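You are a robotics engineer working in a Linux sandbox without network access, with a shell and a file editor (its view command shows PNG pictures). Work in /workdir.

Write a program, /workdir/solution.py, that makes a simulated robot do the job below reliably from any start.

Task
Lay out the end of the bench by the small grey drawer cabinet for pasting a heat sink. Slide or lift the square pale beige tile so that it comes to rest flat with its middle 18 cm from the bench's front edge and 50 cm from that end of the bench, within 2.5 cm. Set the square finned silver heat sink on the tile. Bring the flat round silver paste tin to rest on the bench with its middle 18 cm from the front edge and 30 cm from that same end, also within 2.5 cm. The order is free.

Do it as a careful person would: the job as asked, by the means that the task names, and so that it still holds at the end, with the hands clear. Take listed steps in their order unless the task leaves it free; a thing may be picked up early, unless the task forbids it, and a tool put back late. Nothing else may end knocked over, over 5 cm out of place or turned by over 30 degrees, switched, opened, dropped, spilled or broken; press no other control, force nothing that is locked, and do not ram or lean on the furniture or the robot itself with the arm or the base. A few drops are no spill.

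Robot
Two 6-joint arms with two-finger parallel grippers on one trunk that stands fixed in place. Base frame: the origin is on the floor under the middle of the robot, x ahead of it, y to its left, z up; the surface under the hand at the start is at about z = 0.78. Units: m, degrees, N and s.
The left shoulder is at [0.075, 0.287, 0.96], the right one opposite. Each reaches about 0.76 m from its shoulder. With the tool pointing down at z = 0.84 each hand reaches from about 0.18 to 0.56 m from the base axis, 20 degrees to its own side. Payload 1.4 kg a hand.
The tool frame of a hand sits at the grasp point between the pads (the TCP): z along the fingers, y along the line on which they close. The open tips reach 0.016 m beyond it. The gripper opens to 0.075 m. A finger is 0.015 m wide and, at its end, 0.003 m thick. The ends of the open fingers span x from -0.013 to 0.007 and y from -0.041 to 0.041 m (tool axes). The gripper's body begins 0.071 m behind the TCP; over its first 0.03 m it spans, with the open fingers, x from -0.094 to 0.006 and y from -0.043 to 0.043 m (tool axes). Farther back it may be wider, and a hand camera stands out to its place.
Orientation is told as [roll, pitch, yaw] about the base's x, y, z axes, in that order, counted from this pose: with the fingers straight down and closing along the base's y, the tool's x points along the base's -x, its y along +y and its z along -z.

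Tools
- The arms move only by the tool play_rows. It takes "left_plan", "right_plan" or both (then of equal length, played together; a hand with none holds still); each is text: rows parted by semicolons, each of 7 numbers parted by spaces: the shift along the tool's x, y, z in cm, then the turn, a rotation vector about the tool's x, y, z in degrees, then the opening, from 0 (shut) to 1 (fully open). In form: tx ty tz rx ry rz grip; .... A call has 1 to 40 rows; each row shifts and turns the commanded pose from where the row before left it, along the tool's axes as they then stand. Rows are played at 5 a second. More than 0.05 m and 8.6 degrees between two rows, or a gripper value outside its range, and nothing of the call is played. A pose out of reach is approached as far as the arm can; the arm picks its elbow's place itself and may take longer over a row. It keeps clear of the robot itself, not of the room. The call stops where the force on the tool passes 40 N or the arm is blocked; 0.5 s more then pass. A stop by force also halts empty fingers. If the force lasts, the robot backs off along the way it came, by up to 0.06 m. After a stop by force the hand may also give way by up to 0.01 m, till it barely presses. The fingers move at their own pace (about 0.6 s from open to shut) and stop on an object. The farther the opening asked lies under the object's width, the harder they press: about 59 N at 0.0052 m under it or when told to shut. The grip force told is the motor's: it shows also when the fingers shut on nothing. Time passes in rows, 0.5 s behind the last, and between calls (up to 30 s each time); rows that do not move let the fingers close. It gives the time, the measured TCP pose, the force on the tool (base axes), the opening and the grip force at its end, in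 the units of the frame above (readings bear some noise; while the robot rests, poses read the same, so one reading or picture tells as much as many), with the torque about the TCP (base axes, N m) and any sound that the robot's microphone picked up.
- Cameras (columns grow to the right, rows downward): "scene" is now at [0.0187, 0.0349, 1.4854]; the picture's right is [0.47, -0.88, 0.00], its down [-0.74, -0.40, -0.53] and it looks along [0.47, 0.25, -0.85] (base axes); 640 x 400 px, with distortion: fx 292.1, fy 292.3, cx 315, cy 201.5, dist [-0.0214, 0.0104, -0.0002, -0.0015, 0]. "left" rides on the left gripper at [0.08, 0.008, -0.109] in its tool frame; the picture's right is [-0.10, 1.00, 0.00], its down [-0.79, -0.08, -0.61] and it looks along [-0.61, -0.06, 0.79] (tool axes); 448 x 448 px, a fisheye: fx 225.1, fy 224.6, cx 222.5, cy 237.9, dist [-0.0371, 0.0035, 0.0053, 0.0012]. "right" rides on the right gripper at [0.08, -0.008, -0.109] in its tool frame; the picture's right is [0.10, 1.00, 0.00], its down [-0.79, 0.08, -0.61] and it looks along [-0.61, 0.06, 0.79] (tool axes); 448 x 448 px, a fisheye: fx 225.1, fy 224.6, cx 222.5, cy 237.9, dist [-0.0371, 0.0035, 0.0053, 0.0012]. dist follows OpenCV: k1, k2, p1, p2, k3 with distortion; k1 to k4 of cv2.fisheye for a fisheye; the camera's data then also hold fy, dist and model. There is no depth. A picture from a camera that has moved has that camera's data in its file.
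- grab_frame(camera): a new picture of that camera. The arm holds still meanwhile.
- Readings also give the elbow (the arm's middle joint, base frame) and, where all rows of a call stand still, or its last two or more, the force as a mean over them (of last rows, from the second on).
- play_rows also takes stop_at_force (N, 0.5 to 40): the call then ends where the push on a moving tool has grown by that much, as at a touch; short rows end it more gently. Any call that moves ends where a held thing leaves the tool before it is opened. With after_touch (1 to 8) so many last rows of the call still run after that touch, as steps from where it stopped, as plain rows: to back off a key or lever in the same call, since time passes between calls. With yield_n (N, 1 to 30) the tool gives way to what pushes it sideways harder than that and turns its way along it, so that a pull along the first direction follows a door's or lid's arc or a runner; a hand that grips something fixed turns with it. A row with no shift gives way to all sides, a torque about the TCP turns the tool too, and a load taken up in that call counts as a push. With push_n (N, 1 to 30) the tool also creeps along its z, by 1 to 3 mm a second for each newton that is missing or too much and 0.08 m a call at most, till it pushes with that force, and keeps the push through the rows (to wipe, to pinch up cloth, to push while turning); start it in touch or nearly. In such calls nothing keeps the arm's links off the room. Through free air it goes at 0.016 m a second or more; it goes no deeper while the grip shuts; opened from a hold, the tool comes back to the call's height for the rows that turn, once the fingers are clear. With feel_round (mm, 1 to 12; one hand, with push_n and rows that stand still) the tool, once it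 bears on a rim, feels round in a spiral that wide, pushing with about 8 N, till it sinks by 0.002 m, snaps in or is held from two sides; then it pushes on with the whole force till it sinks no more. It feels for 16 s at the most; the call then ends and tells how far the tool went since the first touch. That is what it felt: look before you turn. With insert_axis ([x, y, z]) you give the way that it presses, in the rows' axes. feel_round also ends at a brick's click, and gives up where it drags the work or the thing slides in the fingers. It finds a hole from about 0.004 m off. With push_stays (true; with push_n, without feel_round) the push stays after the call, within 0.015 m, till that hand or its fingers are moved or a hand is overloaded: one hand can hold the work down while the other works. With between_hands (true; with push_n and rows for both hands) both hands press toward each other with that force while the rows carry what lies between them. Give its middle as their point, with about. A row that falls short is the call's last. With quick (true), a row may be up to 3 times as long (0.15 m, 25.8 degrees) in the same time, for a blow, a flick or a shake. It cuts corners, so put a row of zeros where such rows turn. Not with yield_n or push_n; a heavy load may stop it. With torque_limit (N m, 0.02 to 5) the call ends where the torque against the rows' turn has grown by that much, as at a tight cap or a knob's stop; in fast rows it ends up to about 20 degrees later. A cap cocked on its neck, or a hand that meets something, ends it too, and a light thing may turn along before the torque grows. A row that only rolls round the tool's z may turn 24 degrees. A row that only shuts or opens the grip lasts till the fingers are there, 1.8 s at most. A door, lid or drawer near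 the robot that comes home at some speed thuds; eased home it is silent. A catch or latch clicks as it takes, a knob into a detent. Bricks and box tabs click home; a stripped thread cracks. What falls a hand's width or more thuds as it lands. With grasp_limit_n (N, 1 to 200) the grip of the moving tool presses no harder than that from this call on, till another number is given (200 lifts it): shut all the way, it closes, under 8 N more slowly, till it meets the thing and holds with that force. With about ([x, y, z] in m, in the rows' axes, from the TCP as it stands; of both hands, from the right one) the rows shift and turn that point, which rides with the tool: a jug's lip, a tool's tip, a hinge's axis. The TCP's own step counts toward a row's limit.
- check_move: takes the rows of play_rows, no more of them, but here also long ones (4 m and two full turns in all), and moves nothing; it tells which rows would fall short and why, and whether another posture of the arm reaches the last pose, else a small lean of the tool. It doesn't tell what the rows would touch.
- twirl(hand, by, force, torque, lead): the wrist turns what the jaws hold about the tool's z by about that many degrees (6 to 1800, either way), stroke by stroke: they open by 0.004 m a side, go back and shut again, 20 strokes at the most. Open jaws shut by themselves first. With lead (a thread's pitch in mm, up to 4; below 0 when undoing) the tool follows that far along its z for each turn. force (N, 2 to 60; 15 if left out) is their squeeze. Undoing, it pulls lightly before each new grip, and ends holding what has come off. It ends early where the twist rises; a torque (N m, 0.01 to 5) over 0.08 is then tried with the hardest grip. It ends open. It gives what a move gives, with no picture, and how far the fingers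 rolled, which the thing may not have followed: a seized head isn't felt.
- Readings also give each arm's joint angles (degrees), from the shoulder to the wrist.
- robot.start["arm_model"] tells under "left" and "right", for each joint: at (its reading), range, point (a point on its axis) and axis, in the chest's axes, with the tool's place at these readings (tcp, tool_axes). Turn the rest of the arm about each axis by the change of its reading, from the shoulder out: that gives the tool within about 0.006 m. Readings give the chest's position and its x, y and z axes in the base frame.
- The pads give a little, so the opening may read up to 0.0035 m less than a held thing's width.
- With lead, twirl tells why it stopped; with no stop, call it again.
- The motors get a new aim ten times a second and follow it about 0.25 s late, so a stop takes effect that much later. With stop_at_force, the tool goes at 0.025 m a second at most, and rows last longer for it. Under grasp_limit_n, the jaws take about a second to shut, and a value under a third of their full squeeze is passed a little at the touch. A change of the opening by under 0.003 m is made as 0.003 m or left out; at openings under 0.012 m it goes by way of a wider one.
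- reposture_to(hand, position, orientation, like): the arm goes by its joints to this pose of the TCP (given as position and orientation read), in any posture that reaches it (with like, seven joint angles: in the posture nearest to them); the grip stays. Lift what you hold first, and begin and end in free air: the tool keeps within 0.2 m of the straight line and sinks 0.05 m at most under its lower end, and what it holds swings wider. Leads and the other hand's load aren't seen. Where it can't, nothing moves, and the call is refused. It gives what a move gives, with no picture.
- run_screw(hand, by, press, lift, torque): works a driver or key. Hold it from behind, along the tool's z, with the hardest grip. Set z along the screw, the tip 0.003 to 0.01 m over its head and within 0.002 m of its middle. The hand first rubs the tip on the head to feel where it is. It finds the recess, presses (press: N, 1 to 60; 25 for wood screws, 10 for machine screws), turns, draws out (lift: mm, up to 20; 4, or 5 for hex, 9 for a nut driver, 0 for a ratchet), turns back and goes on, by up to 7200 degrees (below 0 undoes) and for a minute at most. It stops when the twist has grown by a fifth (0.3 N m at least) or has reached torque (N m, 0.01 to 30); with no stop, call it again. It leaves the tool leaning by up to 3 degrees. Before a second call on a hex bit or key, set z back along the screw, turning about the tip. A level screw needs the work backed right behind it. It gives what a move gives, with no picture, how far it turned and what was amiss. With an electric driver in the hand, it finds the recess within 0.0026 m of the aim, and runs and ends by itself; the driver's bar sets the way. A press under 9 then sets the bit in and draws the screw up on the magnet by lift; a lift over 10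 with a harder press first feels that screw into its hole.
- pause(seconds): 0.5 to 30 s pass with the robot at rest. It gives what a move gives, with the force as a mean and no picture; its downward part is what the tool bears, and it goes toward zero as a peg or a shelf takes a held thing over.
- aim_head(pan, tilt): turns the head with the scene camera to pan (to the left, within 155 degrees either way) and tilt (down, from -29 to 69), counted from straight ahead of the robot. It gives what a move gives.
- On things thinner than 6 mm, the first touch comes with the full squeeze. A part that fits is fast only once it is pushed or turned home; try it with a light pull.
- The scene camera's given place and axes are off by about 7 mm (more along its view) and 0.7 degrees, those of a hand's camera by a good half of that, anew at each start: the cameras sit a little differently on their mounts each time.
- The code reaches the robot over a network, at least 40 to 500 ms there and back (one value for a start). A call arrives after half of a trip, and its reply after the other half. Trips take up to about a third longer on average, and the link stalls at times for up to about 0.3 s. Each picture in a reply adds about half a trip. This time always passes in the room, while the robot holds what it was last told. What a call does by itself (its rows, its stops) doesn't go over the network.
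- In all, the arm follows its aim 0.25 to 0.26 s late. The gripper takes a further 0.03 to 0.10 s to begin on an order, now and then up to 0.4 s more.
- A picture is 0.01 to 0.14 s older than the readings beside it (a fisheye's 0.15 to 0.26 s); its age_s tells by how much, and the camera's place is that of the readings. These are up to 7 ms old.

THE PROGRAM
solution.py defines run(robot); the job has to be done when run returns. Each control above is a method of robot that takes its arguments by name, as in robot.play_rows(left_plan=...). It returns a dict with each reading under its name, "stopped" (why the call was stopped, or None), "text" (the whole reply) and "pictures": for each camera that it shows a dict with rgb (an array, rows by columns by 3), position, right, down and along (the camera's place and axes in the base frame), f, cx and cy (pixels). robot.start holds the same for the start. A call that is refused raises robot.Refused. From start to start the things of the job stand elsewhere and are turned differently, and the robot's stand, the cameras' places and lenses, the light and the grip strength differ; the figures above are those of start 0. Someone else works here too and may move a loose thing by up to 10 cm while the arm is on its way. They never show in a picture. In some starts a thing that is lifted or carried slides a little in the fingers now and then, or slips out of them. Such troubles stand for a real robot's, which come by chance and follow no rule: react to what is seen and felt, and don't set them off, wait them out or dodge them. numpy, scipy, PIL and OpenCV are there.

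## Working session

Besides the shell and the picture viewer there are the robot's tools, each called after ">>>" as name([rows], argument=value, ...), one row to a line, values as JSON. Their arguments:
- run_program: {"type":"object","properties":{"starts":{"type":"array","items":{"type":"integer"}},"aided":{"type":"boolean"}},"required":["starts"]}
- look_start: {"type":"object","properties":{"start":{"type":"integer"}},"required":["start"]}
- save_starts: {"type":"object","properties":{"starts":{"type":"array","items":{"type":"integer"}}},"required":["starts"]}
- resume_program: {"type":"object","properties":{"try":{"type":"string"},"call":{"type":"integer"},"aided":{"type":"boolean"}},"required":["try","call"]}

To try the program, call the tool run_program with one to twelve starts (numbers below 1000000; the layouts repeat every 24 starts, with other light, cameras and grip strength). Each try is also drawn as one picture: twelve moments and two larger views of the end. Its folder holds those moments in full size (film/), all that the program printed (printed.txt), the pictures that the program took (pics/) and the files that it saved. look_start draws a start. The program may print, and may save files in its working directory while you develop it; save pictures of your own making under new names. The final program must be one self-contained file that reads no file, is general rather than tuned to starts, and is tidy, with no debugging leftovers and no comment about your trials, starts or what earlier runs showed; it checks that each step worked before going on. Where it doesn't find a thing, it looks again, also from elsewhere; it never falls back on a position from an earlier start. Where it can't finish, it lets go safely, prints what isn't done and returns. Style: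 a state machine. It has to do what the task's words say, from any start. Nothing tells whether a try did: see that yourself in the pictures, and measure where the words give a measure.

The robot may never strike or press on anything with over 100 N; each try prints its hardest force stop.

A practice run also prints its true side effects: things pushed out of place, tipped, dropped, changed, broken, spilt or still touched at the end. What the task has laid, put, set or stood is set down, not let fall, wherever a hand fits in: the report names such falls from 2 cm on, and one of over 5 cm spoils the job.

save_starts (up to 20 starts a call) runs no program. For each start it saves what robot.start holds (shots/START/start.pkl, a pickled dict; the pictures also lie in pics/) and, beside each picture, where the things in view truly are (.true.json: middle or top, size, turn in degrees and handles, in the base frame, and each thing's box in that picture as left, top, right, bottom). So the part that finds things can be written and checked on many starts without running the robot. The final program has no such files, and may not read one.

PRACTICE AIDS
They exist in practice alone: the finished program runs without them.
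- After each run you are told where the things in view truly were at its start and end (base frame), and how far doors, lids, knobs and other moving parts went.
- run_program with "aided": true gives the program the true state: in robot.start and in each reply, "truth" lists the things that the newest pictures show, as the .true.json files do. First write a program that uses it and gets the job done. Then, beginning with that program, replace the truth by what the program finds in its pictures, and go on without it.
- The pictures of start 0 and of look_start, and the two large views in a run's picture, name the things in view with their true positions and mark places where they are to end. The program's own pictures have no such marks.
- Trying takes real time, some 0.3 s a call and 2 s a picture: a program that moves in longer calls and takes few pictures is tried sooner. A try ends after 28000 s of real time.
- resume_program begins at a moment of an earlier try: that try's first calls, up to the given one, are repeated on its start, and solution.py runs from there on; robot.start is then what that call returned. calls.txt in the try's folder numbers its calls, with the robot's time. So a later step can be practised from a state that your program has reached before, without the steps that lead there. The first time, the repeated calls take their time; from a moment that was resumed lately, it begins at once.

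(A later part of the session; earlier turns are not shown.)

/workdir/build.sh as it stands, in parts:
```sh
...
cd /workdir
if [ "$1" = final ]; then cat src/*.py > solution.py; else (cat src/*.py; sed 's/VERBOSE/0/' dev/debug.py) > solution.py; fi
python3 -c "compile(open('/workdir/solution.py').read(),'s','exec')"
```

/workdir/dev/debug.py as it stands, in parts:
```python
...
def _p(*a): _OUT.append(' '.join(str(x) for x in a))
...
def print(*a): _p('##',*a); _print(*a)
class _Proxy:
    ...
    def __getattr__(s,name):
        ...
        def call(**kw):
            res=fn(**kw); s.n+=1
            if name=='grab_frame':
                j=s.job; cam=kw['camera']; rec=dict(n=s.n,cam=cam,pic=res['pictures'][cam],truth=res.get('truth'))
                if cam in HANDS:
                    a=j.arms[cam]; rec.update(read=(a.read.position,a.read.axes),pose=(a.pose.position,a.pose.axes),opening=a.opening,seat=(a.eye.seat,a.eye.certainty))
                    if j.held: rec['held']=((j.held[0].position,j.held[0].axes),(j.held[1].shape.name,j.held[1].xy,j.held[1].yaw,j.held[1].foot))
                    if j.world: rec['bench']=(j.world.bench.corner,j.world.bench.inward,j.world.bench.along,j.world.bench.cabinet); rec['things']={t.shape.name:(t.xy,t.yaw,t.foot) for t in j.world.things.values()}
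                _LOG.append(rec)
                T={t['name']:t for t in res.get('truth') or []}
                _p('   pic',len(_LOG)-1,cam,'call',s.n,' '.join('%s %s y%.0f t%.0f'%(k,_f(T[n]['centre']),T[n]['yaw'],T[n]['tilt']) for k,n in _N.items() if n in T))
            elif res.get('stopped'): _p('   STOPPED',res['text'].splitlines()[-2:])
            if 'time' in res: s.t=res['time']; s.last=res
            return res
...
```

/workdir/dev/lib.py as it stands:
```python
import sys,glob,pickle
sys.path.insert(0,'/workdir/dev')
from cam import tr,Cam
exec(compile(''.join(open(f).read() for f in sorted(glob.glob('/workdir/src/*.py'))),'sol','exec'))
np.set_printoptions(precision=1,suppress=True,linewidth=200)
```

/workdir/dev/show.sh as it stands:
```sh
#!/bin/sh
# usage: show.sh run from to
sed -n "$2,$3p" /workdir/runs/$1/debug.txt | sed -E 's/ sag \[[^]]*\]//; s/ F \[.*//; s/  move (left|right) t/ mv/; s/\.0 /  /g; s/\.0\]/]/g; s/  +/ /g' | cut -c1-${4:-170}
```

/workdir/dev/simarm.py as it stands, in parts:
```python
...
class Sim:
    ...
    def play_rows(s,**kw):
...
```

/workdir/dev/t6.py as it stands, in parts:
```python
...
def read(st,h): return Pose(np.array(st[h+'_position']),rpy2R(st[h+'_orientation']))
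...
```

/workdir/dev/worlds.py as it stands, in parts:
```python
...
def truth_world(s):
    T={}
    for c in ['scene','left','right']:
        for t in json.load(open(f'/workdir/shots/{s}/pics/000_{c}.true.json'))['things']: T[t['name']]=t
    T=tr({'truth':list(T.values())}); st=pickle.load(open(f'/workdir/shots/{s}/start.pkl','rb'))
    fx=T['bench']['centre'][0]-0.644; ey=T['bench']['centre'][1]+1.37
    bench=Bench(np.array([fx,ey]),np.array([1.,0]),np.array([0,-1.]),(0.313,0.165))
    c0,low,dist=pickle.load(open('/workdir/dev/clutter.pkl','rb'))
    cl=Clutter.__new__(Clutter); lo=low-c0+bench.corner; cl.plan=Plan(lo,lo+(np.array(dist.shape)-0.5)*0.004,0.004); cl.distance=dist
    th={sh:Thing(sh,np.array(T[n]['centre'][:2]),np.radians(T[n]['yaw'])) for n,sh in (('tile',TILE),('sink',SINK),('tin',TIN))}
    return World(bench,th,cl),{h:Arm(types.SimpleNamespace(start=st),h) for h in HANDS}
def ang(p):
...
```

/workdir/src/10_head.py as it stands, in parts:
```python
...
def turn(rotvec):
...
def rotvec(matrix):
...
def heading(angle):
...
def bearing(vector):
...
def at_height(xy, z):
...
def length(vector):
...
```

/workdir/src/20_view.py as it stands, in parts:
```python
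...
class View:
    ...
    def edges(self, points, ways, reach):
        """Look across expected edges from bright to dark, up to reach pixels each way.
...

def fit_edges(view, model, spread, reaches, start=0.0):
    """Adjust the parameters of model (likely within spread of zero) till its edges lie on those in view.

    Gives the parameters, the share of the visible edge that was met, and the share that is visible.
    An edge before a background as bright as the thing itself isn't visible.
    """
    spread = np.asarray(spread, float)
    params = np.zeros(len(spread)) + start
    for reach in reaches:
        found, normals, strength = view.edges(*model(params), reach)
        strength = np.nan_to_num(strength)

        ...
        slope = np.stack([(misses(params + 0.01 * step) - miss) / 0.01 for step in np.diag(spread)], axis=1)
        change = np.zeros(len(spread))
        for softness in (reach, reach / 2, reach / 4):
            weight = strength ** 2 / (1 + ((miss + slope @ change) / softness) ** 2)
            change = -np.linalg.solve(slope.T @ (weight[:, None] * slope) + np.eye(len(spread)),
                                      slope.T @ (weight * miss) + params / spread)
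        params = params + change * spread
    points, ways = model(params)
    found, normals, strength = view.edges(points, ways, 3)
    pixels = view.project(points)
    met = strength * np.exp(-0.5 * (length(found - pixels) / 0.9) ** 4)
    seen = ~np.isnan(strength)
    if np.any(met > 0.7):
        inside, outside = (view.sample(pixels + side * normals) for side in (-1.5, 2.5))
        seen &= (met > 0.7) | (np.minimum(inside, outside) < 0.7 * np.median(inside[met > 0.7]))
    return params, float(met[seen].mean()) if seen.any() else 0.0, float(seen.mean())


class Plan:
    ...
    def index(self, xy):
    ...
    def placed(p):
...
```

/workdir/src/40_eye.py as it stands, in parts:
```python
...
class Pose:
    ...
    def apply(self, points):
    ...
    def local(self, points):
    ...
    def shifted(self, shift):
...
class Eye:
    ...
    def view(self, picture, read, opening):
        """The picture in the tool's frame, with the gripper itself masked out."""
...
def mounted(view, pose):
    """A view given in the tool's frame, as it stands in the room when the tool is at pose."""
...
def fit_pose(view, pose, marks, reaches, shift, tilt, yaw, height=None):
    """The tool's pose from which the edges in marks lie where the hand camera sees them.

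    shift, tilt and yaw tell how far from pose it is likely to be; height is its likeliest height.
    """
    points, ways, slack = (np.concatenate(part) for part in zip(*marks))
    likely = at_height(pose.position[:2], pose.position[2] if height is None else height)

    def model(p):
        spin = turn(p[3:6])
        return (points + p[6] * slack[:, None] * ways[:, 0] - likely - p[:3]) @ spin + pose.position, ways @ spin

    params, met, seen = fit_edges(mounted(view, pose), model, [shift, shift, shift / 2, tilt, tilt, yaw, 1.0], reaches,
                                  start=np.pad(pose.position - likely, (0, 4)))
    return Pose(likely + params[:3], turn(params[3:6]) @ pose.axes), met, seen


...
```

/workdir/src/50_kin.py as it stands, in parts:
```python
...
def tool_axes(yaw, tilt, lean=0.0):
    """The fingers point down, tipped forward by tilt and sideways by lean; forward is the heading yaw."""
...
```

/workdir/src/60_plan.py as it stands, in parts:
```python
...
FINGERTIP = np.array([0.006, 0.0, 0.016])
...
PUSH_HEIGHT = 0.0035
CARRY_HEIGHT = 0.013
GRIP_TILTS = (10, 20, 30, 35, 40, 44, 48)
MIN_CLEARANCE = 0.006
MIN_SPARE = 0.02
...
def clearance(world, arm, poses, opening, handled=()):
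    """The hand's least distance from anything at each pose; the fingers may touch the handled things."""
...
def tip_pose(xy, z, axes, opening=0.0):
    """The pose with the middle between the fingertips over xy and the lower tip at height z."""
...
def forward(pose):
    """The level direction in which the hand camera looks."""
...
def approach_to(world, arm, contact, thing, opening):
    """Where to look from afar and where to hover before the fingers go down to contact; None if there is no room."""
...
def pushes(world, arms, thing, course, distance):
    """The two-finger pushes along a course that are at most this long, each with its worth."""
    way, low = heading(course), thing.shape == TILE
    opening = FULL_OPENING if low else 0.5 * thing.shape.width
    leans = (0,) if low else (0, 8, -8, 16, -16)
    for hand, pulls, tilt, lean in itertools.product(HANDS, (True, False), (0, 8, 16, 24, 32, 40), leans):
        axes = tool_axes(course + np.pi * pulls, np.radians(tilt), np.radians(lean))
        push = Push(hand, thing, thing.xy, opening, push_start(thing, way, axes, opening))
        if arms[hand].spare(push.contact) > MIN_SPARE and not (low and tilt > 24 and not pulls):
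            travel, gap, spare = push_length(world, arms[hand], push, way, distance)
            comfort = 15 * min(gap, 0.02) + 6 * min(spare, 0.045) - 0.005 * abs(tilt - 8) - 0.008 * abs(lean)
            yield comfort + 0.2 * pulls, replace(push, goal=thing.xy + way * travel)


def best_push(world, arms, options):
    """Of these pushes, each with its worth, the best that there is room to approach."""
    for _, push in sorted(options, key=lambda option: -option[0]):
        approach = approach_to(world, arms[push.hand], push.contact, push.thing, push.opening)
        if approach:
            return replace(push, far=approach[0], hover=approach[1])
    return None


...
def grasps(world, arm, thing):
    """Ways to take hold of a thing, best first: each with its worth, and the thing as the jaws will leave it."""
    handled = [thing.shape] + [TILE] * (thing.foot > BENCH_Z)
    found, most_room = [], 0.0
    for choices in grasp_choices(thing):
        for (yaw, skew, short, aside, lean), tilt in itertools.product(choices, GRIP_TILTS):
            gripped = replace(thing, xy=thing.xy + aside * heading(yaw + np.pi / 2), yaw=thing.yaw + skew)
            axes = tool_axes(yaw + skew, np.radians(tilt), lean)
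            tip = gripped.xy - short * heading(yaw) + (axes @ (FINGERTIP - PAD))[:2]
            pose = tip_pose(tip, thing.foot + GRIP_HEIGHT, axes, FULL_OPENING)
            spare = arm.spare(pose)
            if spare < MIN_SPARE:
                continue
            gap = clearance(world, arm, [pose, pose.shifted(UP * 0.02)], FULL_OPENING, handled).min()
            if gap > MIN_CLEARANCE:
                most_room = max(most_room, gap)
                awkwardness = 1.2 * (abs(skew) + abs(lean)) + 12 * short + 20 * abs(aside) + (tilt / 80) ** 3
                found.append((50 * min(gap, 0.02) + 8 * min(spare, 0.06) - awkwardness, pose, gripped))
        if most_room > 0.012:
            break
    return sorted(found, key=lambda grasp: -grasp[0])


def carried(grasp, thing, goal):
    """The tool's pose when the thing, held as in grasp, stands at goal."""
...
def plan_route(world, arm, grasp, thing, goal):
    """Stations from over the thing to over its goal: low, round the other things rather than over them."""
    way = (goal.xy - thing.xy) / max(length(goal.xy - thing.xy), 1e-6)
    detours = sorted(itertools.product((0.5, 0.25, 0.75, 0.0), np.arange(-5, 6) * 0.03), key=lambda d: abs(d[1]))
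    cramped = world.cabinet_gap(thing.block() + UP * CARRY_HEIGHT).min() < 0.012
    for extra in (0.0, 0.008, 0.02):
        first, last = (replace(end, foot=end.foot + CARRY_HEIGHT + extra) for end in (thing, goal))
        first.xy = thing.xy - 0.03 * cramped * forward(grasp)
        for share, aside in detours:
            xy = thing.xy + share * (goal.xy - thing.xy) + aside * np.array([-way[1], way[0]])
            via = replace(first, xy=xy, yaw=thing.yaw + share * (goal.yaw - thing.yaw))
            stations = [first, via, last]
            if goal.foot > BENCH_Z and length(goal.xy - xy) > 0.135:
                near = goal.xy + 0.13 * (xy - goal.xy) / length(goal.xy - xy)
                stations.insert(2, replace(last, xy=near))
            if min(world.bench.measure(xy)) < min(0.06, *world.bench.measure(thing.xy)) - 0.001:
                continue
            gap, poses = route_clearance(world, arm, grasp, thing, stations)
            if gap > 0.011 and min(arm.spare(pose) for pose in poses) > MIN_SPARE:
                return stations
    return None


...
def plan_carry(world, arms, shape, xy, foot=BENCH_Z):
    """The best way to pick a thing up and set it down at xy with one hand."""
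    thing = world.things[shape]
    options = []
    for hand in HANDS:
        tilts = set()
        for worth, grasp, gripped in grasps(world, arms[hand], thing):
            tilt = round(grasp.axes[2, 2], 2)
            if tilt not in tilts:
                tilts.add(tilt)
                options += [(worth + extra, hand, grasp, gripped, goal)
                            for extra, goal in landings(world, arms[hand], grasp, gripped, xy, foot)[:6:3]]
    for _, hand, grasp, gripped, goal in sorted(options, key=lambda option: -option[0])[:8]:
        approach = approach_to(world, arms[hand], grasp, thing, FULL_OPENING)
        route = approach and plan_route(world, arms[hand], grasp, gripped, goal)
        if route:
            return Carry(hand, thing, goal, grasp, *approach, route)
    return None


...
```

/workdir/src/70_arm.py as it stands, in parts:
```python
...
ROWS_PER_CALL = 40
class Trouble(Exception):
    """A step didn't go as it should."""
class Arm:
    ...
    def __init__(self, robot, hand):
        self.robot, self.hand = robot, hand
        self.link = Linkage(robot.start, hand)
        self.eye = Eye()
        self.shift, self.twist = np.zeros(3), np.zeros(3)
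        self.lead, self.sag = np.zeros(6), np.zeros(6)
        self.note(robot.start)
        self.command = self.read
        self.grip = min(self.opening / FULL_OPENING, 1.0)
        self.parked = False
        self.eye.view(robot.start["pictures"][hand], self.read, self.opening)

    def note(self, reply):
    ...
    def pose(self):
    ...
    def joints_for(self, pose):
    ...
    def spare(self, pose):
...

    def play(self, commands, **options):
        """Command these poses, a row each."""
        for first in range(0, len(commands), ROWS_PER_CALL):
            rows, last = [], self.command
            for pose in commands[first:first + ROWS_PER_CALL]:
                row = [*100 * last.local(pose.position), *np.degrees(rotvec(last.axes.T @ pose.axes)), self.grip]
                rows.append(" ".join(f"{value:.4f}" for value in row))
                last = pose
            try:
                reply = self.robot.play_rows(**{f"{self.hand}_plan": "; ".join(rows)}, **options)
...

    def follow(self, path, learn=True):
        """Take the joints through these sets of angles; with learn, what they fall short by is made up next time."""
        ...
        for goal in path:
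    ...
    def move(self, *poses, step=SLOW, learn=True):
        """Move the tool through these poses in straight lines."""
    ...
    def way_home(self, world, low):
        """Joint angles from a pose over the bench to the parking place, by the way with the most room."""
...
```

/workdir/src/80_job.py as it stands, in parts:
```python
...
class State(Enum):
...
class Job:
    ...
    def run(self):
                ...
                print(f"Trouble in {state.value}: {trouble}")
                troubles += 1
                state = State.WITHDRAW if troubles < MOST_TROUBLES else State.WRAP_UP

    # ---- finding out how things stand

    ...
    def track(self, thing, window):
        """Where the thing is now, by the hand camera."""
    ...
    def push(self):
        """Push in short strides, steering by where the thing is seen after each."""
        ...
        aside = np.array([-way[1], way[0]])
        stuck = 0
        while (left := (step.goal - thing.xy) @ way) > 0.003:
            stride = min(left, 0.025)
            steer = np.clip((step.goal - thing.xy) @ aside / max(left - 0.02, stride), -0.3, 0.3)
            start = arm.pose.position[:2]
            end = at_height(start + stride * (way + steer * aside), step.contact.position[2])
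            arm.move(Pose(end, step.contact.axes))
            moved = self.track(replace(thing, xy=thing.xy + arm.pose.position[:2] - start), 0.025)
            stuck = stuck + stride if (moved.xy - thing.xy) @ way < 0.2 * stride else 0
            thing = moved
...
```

```bash
cd /workdir; python3 - <<'E'
p='src/70_arm.py'; s=open(p).read()
a=s.index('    def play('); b=s.index('    def follow(')
s=s[:a]+'''    def plan_for(self, commands):
        """The argument of play_rows or check_move that commands these poses, a row each."""
        rows = [[*100 * a.local(b.position), *np.degrees(rotvec(a.axes.T @ b.axes)), self.grip]
                for a, b in zip([self.command, *commands], commands)]
        return {f"{self.hand}_plan": "; ".join(" ".join(f"{value:.4f}" for value in row) for row in rows)}

    def can_follow(self, poses):
        """Ask the robot whether the parked arm could go through these poses, with a margin toward its own body."""
        nearer = [pose.shifted(at_height(-0.01 * heading(bearing(pose.position)), -0.004)) for pose in poses]
        path = self.way_home(None, nearer[0])[::-4] + [self.joints_for(pose) for pose in nearer]
        try:
            reply = self.robot.check_move(**self.plan_for([self.link.pose(angles) for angles in path]))
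        except self.robot.Refused:
            return False
        return "fall short" not in reply["text"]

    def distrust(self, contact):
        """How often a step has failed that began about here."""
        return sum(length(old.position - contact.position) < 0.02 and length(rotvec(old.axes @ contact.axes.T)) < 0.2
                   for old in self.failures)

    def play(self, commands, **options):
        """Command these poses, a row each."""
        for first in range(0, len(commands), ROWS_PER_CALL):
            batch = commands[first:first + ROWS_PER_CALL]
            try:
                reply = self.robot.play_rows(**self.plan_for(batch), **options)
            except self.robot.Refused as refusal:
                raise Trouble(f"the move was refused: {refusal}") from refusal
            self.note(reply)
            self.command, self.parked = batch[-1], False
            if reply["stopped"] or "out of reach" in reply["text"]:
                self.command, self.lead, self.sag = self.read, np.zeros(6), np.zeros(6)
                raise Trouble(reply["stopped"] or "the arm fell short")

'''+s[b:]
s=s.replace("        self.parked = False\n        self.eye","        self.parked = False\n        self.failures = []\n        self.eye")
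open(p,'w').write(s)
p='src/60_plan.py'; s=open(p).read()
s=s.replace("yield comfort + 0.2 * pulls, replace(","yield comfort + 0.2 * pulls - 0.15 * arms[hand].distrust(push.contact), replace(")
s=s.replace('''        approach = approach_to(world, arms[push.hand], push.contact, push.thing, push.opening)
        if approach:
''','''        arm, end = arms[push.hand], push.contact.shifted(at_height(push.goal - push.thing.xy, 0.0))
        approach = approach_to(world, arm, push.contact, push.thing, push.opening)
        if approach and arm.can_follow([*approach, push.contact, end]):
''')
s=s.replace("(tilt / 80) ** 3\n","(tilt / 80) ** 3\n                awkwardness += 0.15 * arm.distrust(pose)\n")
s=s.replace('''        if route:
            return Carry''','''        if route and arms[hand].can_follow([*approach, grasp, *(carried(grasp, gripped, at) for at in [*route, goal])]):
            return Carry''').replace("key=lambda option: -option[0])[:8]:","key=lambda option: -option[0])[:12]:")
open(p,'w').write(s)
p='src/80_job.py'; s=open(p).read()
s=s.replace('''                troubles += 1
''','''                troubles += 1
                if state in (State.APPROACH, State.PUSH, State.GRASP):
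                    self.arm.failures.append(self.step.contact)
''')
open(p,'w').write(s)
p='dev/worlds.py'; s=open(p).read()
s=s.replace("types.SimpleNamespace(start=st)","types.SimpleNamespace(start=st,check_move=lambda **k:{'text':''},Refused=KeyError)")
open(p,'w').write(s)
p='dev/debug.py'; s=open(p).read()
s=s.replace("            elif res.get('stopped')","            elif name=='check_move': _p('   check',res['text'][-200:].replace('\\n',' '))\n            elif 'out of reach' in res.get('text',''): _p('   SHORT',[l for l in res['text'].splitlines() if 'out of reach' in l])\n            elif res.get('stopped')")
open(p,'w').write(s)
E
cd dev; cat > brief.sh <<'E'
#!/bin/sh
# plans, worlds and troubles of a run
grep -n "plan\|world\|##\|STOPPED\|SHORT\|fall short" /workdir/runs/$1/debug.txt | sed -E 's/world \[[^]]*\] ang [-0-9.]+ //; s/(tile|sink|tin) \[[^]]*\] uw/\1 /g; s/\.[0-9]([] ])/\1/g; s/ m1.00//g; s/ f0//g; s/heat |paste //g; s/  +/ /g' | cut -c1-190
E
chmod +x brief.sh; ./brief.sh 013_start24; for r in 26 29 31; do grep -n -B4 "##" ../runs/013_start$r/debug.txt | grep -v "Not done" | sed -E 's/ (tile|sink|tin) \[[^]]*\] y-?[0-9]+ t[0-9]+//g; s/ sag.*//' | grep -v world| cut -c1-150; done
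```

```text
4: [314 164] sink [237 115] y28 tin [335 197] y0 tile [201 316] y32
5: plan Push tile right yaw 83 tilt 32 lean 0 -> [473 -198] [180 500]
79: [314 164] sink [237 115] y28 tin [335 197] y0 tile [179 490] y34
80: plan Push tile right yaw 94 tilt 8 lean 0 -> [473 -198] [180 500]
109: [314 164] sink [237 115] y28 tin [335 197] y0 tile [178 494] y34
110: plan Carry sink left yaw 28 tilt 48 lean 0 -> [471 -193] [178 494]
137: [314 164] sink [187 472] y30 m0.85 tin [335 197] y0 tile [195 561] y25 m0.89
138: plan Carry tin left yaw 50 tilt 48 lean -8 -> [474 1] [180 300]
160: [314 164] sink [187 472] y30 m0.85 tin [177 301] y0 tile [195 561] y25 m0.89
161: plan Carry sink right yaw -60 tilt 20 lean 0 -> [374 41] [80 260]
182: [314 164] sink [80 264] y68 tin [177 301] y0 tile [195 561] y25
183: plan Push tile right yaw -76 tilt 8 lean 0 -> [473 -198] [180 500]
215: [314 164] sink [80 264] y68 tin [177 301] y0 tile [180 494] y14
216: plan Carry sink right yaw 68 tilt 10 lean 0 -> [473 -193] [180 494]
247: [314 164] tin [177 301] y0 tile [180 494] y15 m0.58 sink [178 495] y13 f8 m0.48
9-  move right t 18.9 to [389.7 103.0 820.6] err [0.4 0.9 -2.9] [0.3 0.4 -0.2] tipz 20.6
10-  move right t 20.1 to [389.7 103.0 820.6] err [-1.7 -2.0 -2.2] [-0.4 0.7 0.2] tipz 21.3
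11-  move right t 21.1 to [389.7 103.0 820.6] err [-1.9 0.3 -4.7] [-0.3 0.1 -0.3] tipz 18.8
12-   pic 2 right call 10
13:## Trouble in approach: the tile seems to have been moved
58-   pic 16 left call 41
59-  correct by [-5.6 4.0 11.6] [1.4 -3.7 1.3] shift [-5.6 4.0 11.6] [2.1 -3.4 1.3] tipz 77.6
60-  move left t 78.8 to [482.4 285.1 831.1] err [-0.1 2.1 0.9] [0.1 -0.3 0.3] tipz 35.9
61-   pic 17 left call 43
62:## Trouble in approach: the heat sink seems to have been moved
--
99-   pic 24 left call 73
100-  correct by [-3.5 5.1 1.4] [-0.3 -0.9 -1.1] shift [-6.5 0.9 7.5] [2.3 -4.6 0.1] tipz 66.4
101-  move left t 151.4 to [468.5 171.0 827.1] err [-0.5 1.0 -0.3] [0.2 -0.0 -0.0] tipz 29.7
102-   pic 25 left call 75
103:## Trouble in approach: the paste tin seems to have been moved
27-  correct by [0.0 0.0 0.8] [0.0 0.0 -0.0] shift [9.8 2.0 -0.5] [-1.1 0.7 -2.8] tipz 8.6
28-  move right t 28.0 to [424.2 2.6 800.2] err [2.0 4.6 4.9] [1.5 -0.3 -0.2] tipz 8.5
29-   pic 8 right call 20
30-  correct by [0.0 0.0 0.2] [0.0 0.0 -0.0] shift [9.8 2.0 -0.2] [-1.1 0.7 -2.8] tipz 8.7
31:## Trouble in push: the tile doesn't follow the fingers
--
116-   pic 29 left call 82
117-  correct by [-1.7 3.2 -0.2] [-2.1 -1.5 -1.0] shift [12.1 10.4 -2.8] [0.3 -1.8 -2.4] tipz 64.5
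118-  move left t 127.0 to [541.6 53.2 826.9] err [0.1 -1.1 -0.5] [-0.2 -0.2 -0.1] tipz 29.5
119-   pic 30 left call 84
120:## Trouble in approach: the paste tin seems to have been moved
```

```bash
cd /workdir/dev; ./show.sh 013_start24 118 134 150 | sed -E 's/ tin \[[^]]*\] y-?[0-9]+ t[0-9]+//g'; echo; ./show.sh 013_start31 5 31 130 | sed -E 's/ (sink|tin) \[[^]]*\] y-?[0-9]+ t[0-9]+//g' | grep -v "correct by \[0 0"; for r in "26 12" "29 61" "29 102" "31 119"; do set -- $r; ./show.sh 013_start$1 $(($2-8)) $2 140 | grep "pic"; done;  python3 ov.py 013_start29 17 25 013_start31 30 013_start26 2 013_start31 4 8
```

```text
GRASP t 107.2 call 81
CARRY t 110.5 call 83
 mv 111.8 to [525.5 181.3 811.1] err [-4.5 1.3 -8.9] [0.7 1.5 -0.4] tipz 6.9 op 59.8 sp 108
 mv 112.9 to [525.5 181.3 811.1] err [1 -0.7 1.2] [-0.2 0 0.1] tipz 17.1 op 59.8 sp 108
 mv 116.9 to [494.2 -2.1 811.1] err [-1.2 -0.8 2.8] [-0 -0.3 0.1] tipz 18.8 op 59.6 sp 141
 mv 121 to [487.9 -58.4 819.1] err [0 2.4 -1.7] [0.2 0.4 0.1] tipz 22.2 op 59.2 sp 120
 pic 34 left call 88 tile [467 -185 784] y-56 t0 sink [485 -55 792] y34 t1
 correct by [-9.6 -22.8 -6.2] [0 0 3] shift [-5.1 -32.8 -2.2] [-0.3 -1.7 3.8] tipz 16.0
 mv 124.5 to [467.1 -186.7 819.1] err [-1.9 6.1 -3.5] [1.1 0.7 0.2] tipz 20.3 op 59.2 sp 60
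 mv 125.6 to [467.1 -186.7 819.1] err [-1 1 -1.8] [0.5 0.4 -0.2] tipz 22.1 op 59.2 sp 58
 pic 35 left call 91 tile [482 -248 784] y-64 t0 sink [474 -160 797] y31 t1
 mv 127.3 to [467.1 -186.7 819.1] err [-0.4 0.2 -1.3] [0.3 0 -0] tipz 22.6 op 59.2 sp 59
SET_DOWN t 127.3 call 92
 mv 129 to [467.1 -186.7 802.1] err [1.6 -0.8 9.1] [-0.8 -0.7 0.1] tipz 16.2 op 59.2 sp 62
WITHDRAW t 129 call 93
 mv 133.8 to [468.4 -187.7 845] err [-1.1 0.9 -5.4] [0.3 0.4 -0] tipz 44.6 op 75 sp 57
SURVEY t 133.8 call 96

 plan Push tile right yaw 93 tilt 32 lean 0 -> [429 -182.4] [180 500]
APPROACH t 8.3 call 4
 pic 1 right call 6 tile [407 58 784] y60 t0
 correct by [9 3.2 -1.3] [-1.4 -0.2 -2.8] shift [9 3.2 -1.3] [-1.1 0.8 -2.8] tipz 58.1
 mv 16.4 to [415.7 110.5 820.2] err [-0.9 -0.6 0.9] [0.1 0.3 -0.1] tipz 24.4 op 75 sp 57
 pic 2 right call 8 tile [407 58 784] y60 t0
 correct by [0.8 -1.3 -0.7] [0 -0 0] shift [9.8 2 -2.1] [-1.2 0.7 -2.8] tipz 23.7
 mv 18.2 to [415.7 110.5 800.2] err [0.3 -0.9 -1.9] [-0.1 0.1 -0.1] tipz 1.6 op 75 sp 59
PUSH t 18.2 call 9
 pic 3 right call 10 tile [407 58 784] y60 t0
 mv 20.1 to [417.1 84.6 800.2] err [1.8 7.2 0.8] [1 -0.6 0.7] tipz 4.3 op 75 sp 72
 pic 4 right call 12 tile [407 54 784] y59 t0
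 mv 22.1 to [419.8 66.8 800.2] err [0.1 3.5 2.3] [1.1 -0.4 0.6] tipz 5.8 op 75 sp 85
 pic 5 right call 14 tile [408 34 784] y58 t0
 mv 24.1 to [420.8 45.3 800.2] err [0.1 4.9 4.2] [1.4 -0.3 0.2] tipz 7.8 op 75 sp 96
 pic 6 right call 16 tile [409 18 784] y57 t0
 mv 26 to [421.6 25.2 800.2] err [1.9 2.4 4.3] [0.5 -0.2 -0.2] tipz 7.9 op 75 sp 105
 pic 7 right call 18 tile [410 16 784] y58 t0
 mv 28 to [424.2 2.6 800.2] err [2 4.6 4.9] [1.5 -0.3 -0.2] tipz 8.5 op 75 sp 115
 pic 8 right call 20 tile [410 13 784] y58 t0
## Trouble in push: the tile doesn't follow the fingers
 pic 1 right call 6 tile [405 49 784] y-117 t0 sink [540 194 791] y-116 t0 tin [575 101 789] y-106 t0
 pic 2 right call 10 tile [359 -8 784] y-114 t0 sink [540 194 791] y-116 t0 tin [575 101 789] y-106 t0
 pic 15 scene call 39 tile [420 -138 784] y20 t0 sink [493 281 791] y-70 t0 tin [475 166 789] y19 t0
 pic 16 left call 41 tile [420 -138 784] y20 t0 sink [493 281 791] y-70 t0 tin [475 166 789] y19 t0
 pic 17 left call 43 tile [420 -138 784] y20 t0 sink [397 255 791] y-71 t0 tin [475 166 789] y19 t0
 pic 23 scene call 71 tile [420 -138 784] y20 t0 sink [418 -139 799] y-161 t0 tin [475 166 789] y19 t0
 pic 24 left call 73 tile [420 -138 784] y20 t0 sink [418 -139 799] y-161 t0 tin [475 166 789] y19 t0
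 pic 25 left call 75 tile [420 -138 784] y20 t0 sink [418 -139 799] y-161 t0 tin [475 166 789] y19 t0
 pic 28 scene call 80 tile [416 -186 784] y55 t0 sink [416 -189 799] y-37 t0 tin [532 43 789] y78 t0
 pic 29 left call 82 tile [416 -186 784] y55 t0 sink [416 -189 799] y-37 t0 tin [532 43 789] y78 t0
 pic 30 left call 84 tile [416 -186 784] y55 t0 sink [416 -189 799] y-37 t0 tin [532 43 789] y78 t0
```

View /workdir/v/a.png

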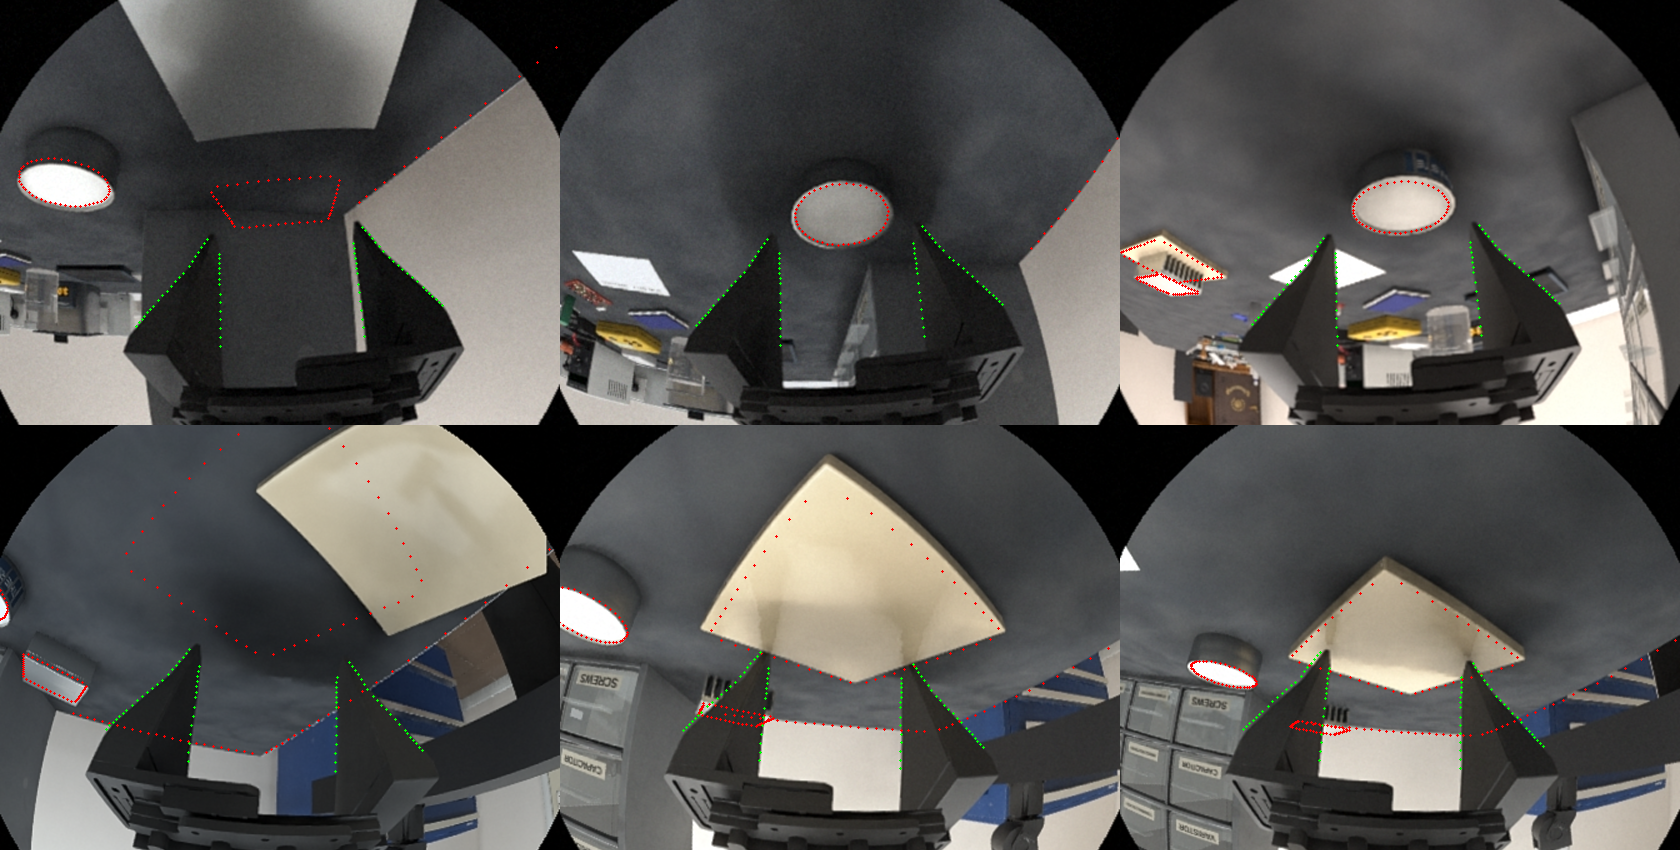

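```bash
cd /workdir; python3 - <<'E'
p='src/20_view.py'; s=open(p).read()
s=s.replace("def fit_edges(view, model, spread, reaches, start=0.0):","def fit_edges(view, model, spread, reaches, start=0.0, slop=0.9):")
s=s.replace("Gives the parameters, the share of the visible edge that was met, and the share that is visible.","Gives the parameters, the share of the visible edge that was met within slop pixels, and the visible share.")
s=s.replace("view.edges(points, ways, 3)","view.edges(points, ways, 2 + np.ceil(np.max(slop)))").replace("(length(found - pixels) / 0.9) ** 4","(length(found - pixels) / slop) ** 4")
open(p,'w').write(s)
p='src/40_eye.py'; s=open(p).read()
s=s.replace('''    params, met, seen = fit_edges(mounted(view, pose), model, [shift, shift, shift / 2, tilt, tilt, yaw, 1.0], reaches,
                                  start=np.pad(pose.position - likely, (0, 4)))
''','''    placed = mounted(view, pose)
    slop = 0.9 + 0.4 * slack * view.focal[0] / length(points - placed.position)
    params, met, seen = fit_edges(placed, model, [shift, shift, shift / 2, tilt, tilt, yaw, 1.0], reaches,
                                  np.pad(pose.position - likely, (0, 4)), slop)
''')
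open(p,'w').write(s)
p='src/60_plan.py'; s=open(p).read()
s=s.replace("CARRY_HEIGHT = 0.013\n","CARRY_HEIGHT = 0.013\nOVER_TILE = 0.02\n")
s=s.replace('''        first, last = (replace(end, foot=end.foot + CARRY_HEIGHT + extra) for end in (thing, goal))
        first.xy = thing.xy - 0.03 * cramped * forward(grasp)
''','''        first = replace(thing, xy=thing.xy - 0.03 * cramped * forward(grasp), foot=thing.foot + CARRY_HEIGHT + extra)
        last = replace(goal, foot=goal.foot + max(CARRY_HEIGHT + extra, OVER_TILE * (goal.foot > BENCH_Z)))
''')
s=s.replace('''            stations = [first, via, last]
            if goal.foot > BENCH_Z and length(goal.xy - xy) > 0.135:
                near = goal.xy + 0.13 * (xy - goal.xy) / length(goal.xy - xy)
                stations.insert(2, replace(last, xy=near))
''','''            stations = [first, via, last]
            if goal.foot > BENCH_Z and length(goal.xy - xy) > 0.14:
                stations.insert(2, replace(last, xy=goal.xy + 0.13 * (xy - goal.xy) / length(goal.xy - xy)))
            elif goal.foot > BENCH_Z:
                first.foot = via.foot = last.foot
''')
s=s.replace('''            if goal.foot > BENCH_Z:
                first.foot''','XX')
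s=s.replace("first.foot = via.foot = last.foot","stations = [replace(station, foot=last.foot) for station in stations]")
s=s.replace('''def best_push(''','''def straightened(world, arm, push, tip, axes):
    """The axes for a pull with the fingertips at tip: more upright if there is room, so that the fingers don't ride up."""
    upright = turn(0.1 * axes[:, 1]) @ axes
    if push.thing.shape != TILE or axes[:2, 2] @ forward(push.contact) < 0.25:
        return axes
    pose = tip_pose(tip, BENCH_Z + PUSH_HEIGHT, upright)
    roomy = arm.spare(pose) > 1.5 * MIN_SPARE and clearance(world, arm, [pose], push.opening, [TILE])[0] > 0.03
    return upright if roomy else axes


def best_push(''')
open(p,'w').write(s)
p='src/80_job.py'; s=open(p).read()
s=s.replace("        stuck = 0\n","        axes, stuck = step.contact.axes, 0.0\n")
s=s.replace('''            start = arm.pose.position[:2]
            end = at_height(start + stride * (way + steer * aside), step.contact.position[2])
            arm.move(Pose(end, step.contact.axes))
            moved = self.track(replace(thing, xy=thing.xy + arm.pose.position[:2] - start), 0.025)
''','''            start = arm.pose.apply(FINGERTIP)[:2]
            end = start + stride * (way + steer * aside)
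            if left > 0.05:
                axes = straightened(self.world, arm, step, end, axes)
            arm.move(tip_pose(end, BENCH_Z + PUSH_HEIGHT, axes, step.opening))
            moved = self.track(replace(thing, xy=thing.xy + arm.pose.apply(FINGERTIP)[:2] - start), 0.025)
''')
open(p,'w').write(s)
E
cd dev; python3 - <<'E'
from worlds import *
a=tool_axes(1.0,.5); print(ang(Pose(0,a)),'|',ang(Pose(0,turn(.1*a[:,1])@a)))
E
python3 t11.py 013_start29 013_start31 013_start26 013_start24 013_start25 | grep -i "tin\|none\|false" | cut -c1-140; for r in 24 25 26 29 31; do awk '/^CARRY/{c=1;s=""} /^SET_DOWN/{if(s!="")print s;c=0} c&&/pic/{s=s" pic"$2} c&&/correct/{s=s" "$3" "$4" "$5}' ../runs/013_start$r/debug.txt; done
```

```text
yaw 57 tilt 29 lean 0 | yaw 57 tilt 23 lean 0
013_start29 17 heat sink NONE
013_start29 24 left paste tin True [-5.8  1.   7.4] [ 2.2 -4.4  0. ] 0.9/1.0 1.0/0.4 0.0/0.0 1.0/0.6 0.2s
013_start29 25 left paste tin    [-6.4  1.2  6.7] [ 2.  -4.5  0. ] 0.9/1.0 0.0/0.0 0.0/0.0 1.0/0.4 0.1s
013_start29 27 left paste tin True [-5.5  1.5  7.3] [ 2.2 -4.3  0. ] 1.0/1.0 1.0/0.3 0.0/0.0 1.0/0.6 0.2s
013_start29 28 left paste tin    [-6.4  1.   6.2] [ 1.9 -4.4  0. ] 0.8/1.0 0.0/0.0 0.0/0.0 0.7/0.4 0.0s
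013_start31 29 left paste tin True [11.8 10.  -0.6] [ 0.5 -0.5 -2.2] 1.0/1.0 0.6/0.9 0.8/0.1 0.0/0.0 0.2s
013_start31 30 left paste tin    [10.8  9.7 -1.5] [ 0.5 -0.4 -2.2] 0.8/1.0 0.6/0.9 0.0/0.0 0.0/0.0 0.1s
013_start31 32 left paste tin True [12.3  9.6 -1.1] [ 0.3 -0.6 -2.3] 1.0/1.0 0.6/0.8 0.6/0.1 0.0/0.0 0.2s
013_start31 33 left paste tin    [11.8  8.  -0.1] [ 0.2 -0.6 -2.3] 1.0/0.8 0.5/0.9 0.0/0.0 0.0/0.0 0.1s
013_start26 2 tile NONE
013_start26 21 left paste tin True [-4.2 13.2  9.3] [-1.6 -5.2  2.2] 1.0/1.0 0.6/0.9 0.0/0.0 0.0/0.0 0.2s
013_start26 22 left paste tin    [-2.6 14.5 10.2] [-2.  -5.2  2.2] 1.0/0.9 0.3/0.6 0.0/0.0 0.0/0.0 0.1s
013_start26 23 left paste tin    [-3.  14.2  9.8] [-2.  -5.2  2.2] 1.0/0.8 0.3/0.6 0.0/0.0 0.0/0.0 0.0s
013_start24 37 left paste tin True [12.  -6.8 -3.7] [ 2.1 -2.  -0.6] 1.0/1.0 0.0/0.0 0.0/0.0 0.0/0.0 1.0/0.5 0.2s
013_start24 38 left paste tin    [13.  -6.6 -0.7] [ 2.  -2.2 -0.6] 0.9/1.0 0.0/0.0 0.0/0.0 0.0/0.0 0.8/0.4 0.0s
013_start25 20 left paste tin True [11.9 14.4 -2.3] [-0.7  4.1 -2.1] 0.9/0.8 0.8/0.5 1.0/0.6 0.0/0.0 0.2s
013_start25 21 left paste tin    [11.9 16.  -4.2] [-0.8  4.1 -2.1] 1.0/1.0 0.7/0.2 0.1/0.6 0.0/0.0 0.0s
 pic34 [-9.6 -22.8 -6.2] pic35
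 pic55 [-0.9 2.5 1.8] pic56 [1.2 1.0 2.0]
 pic17 [-2.7 2.6 2.9] pic18 [6.0 6.5 -0.6]
 pic18 [-4.3 -5.0 2.1] pic19 [3.6 -6.1 -5.8]
 pic21 pic22 [3.0 -6.0 -4.5]
 pic26 [3.2 -7.3 -2.7] pic27 [-1.3 4.7 0.1]
```

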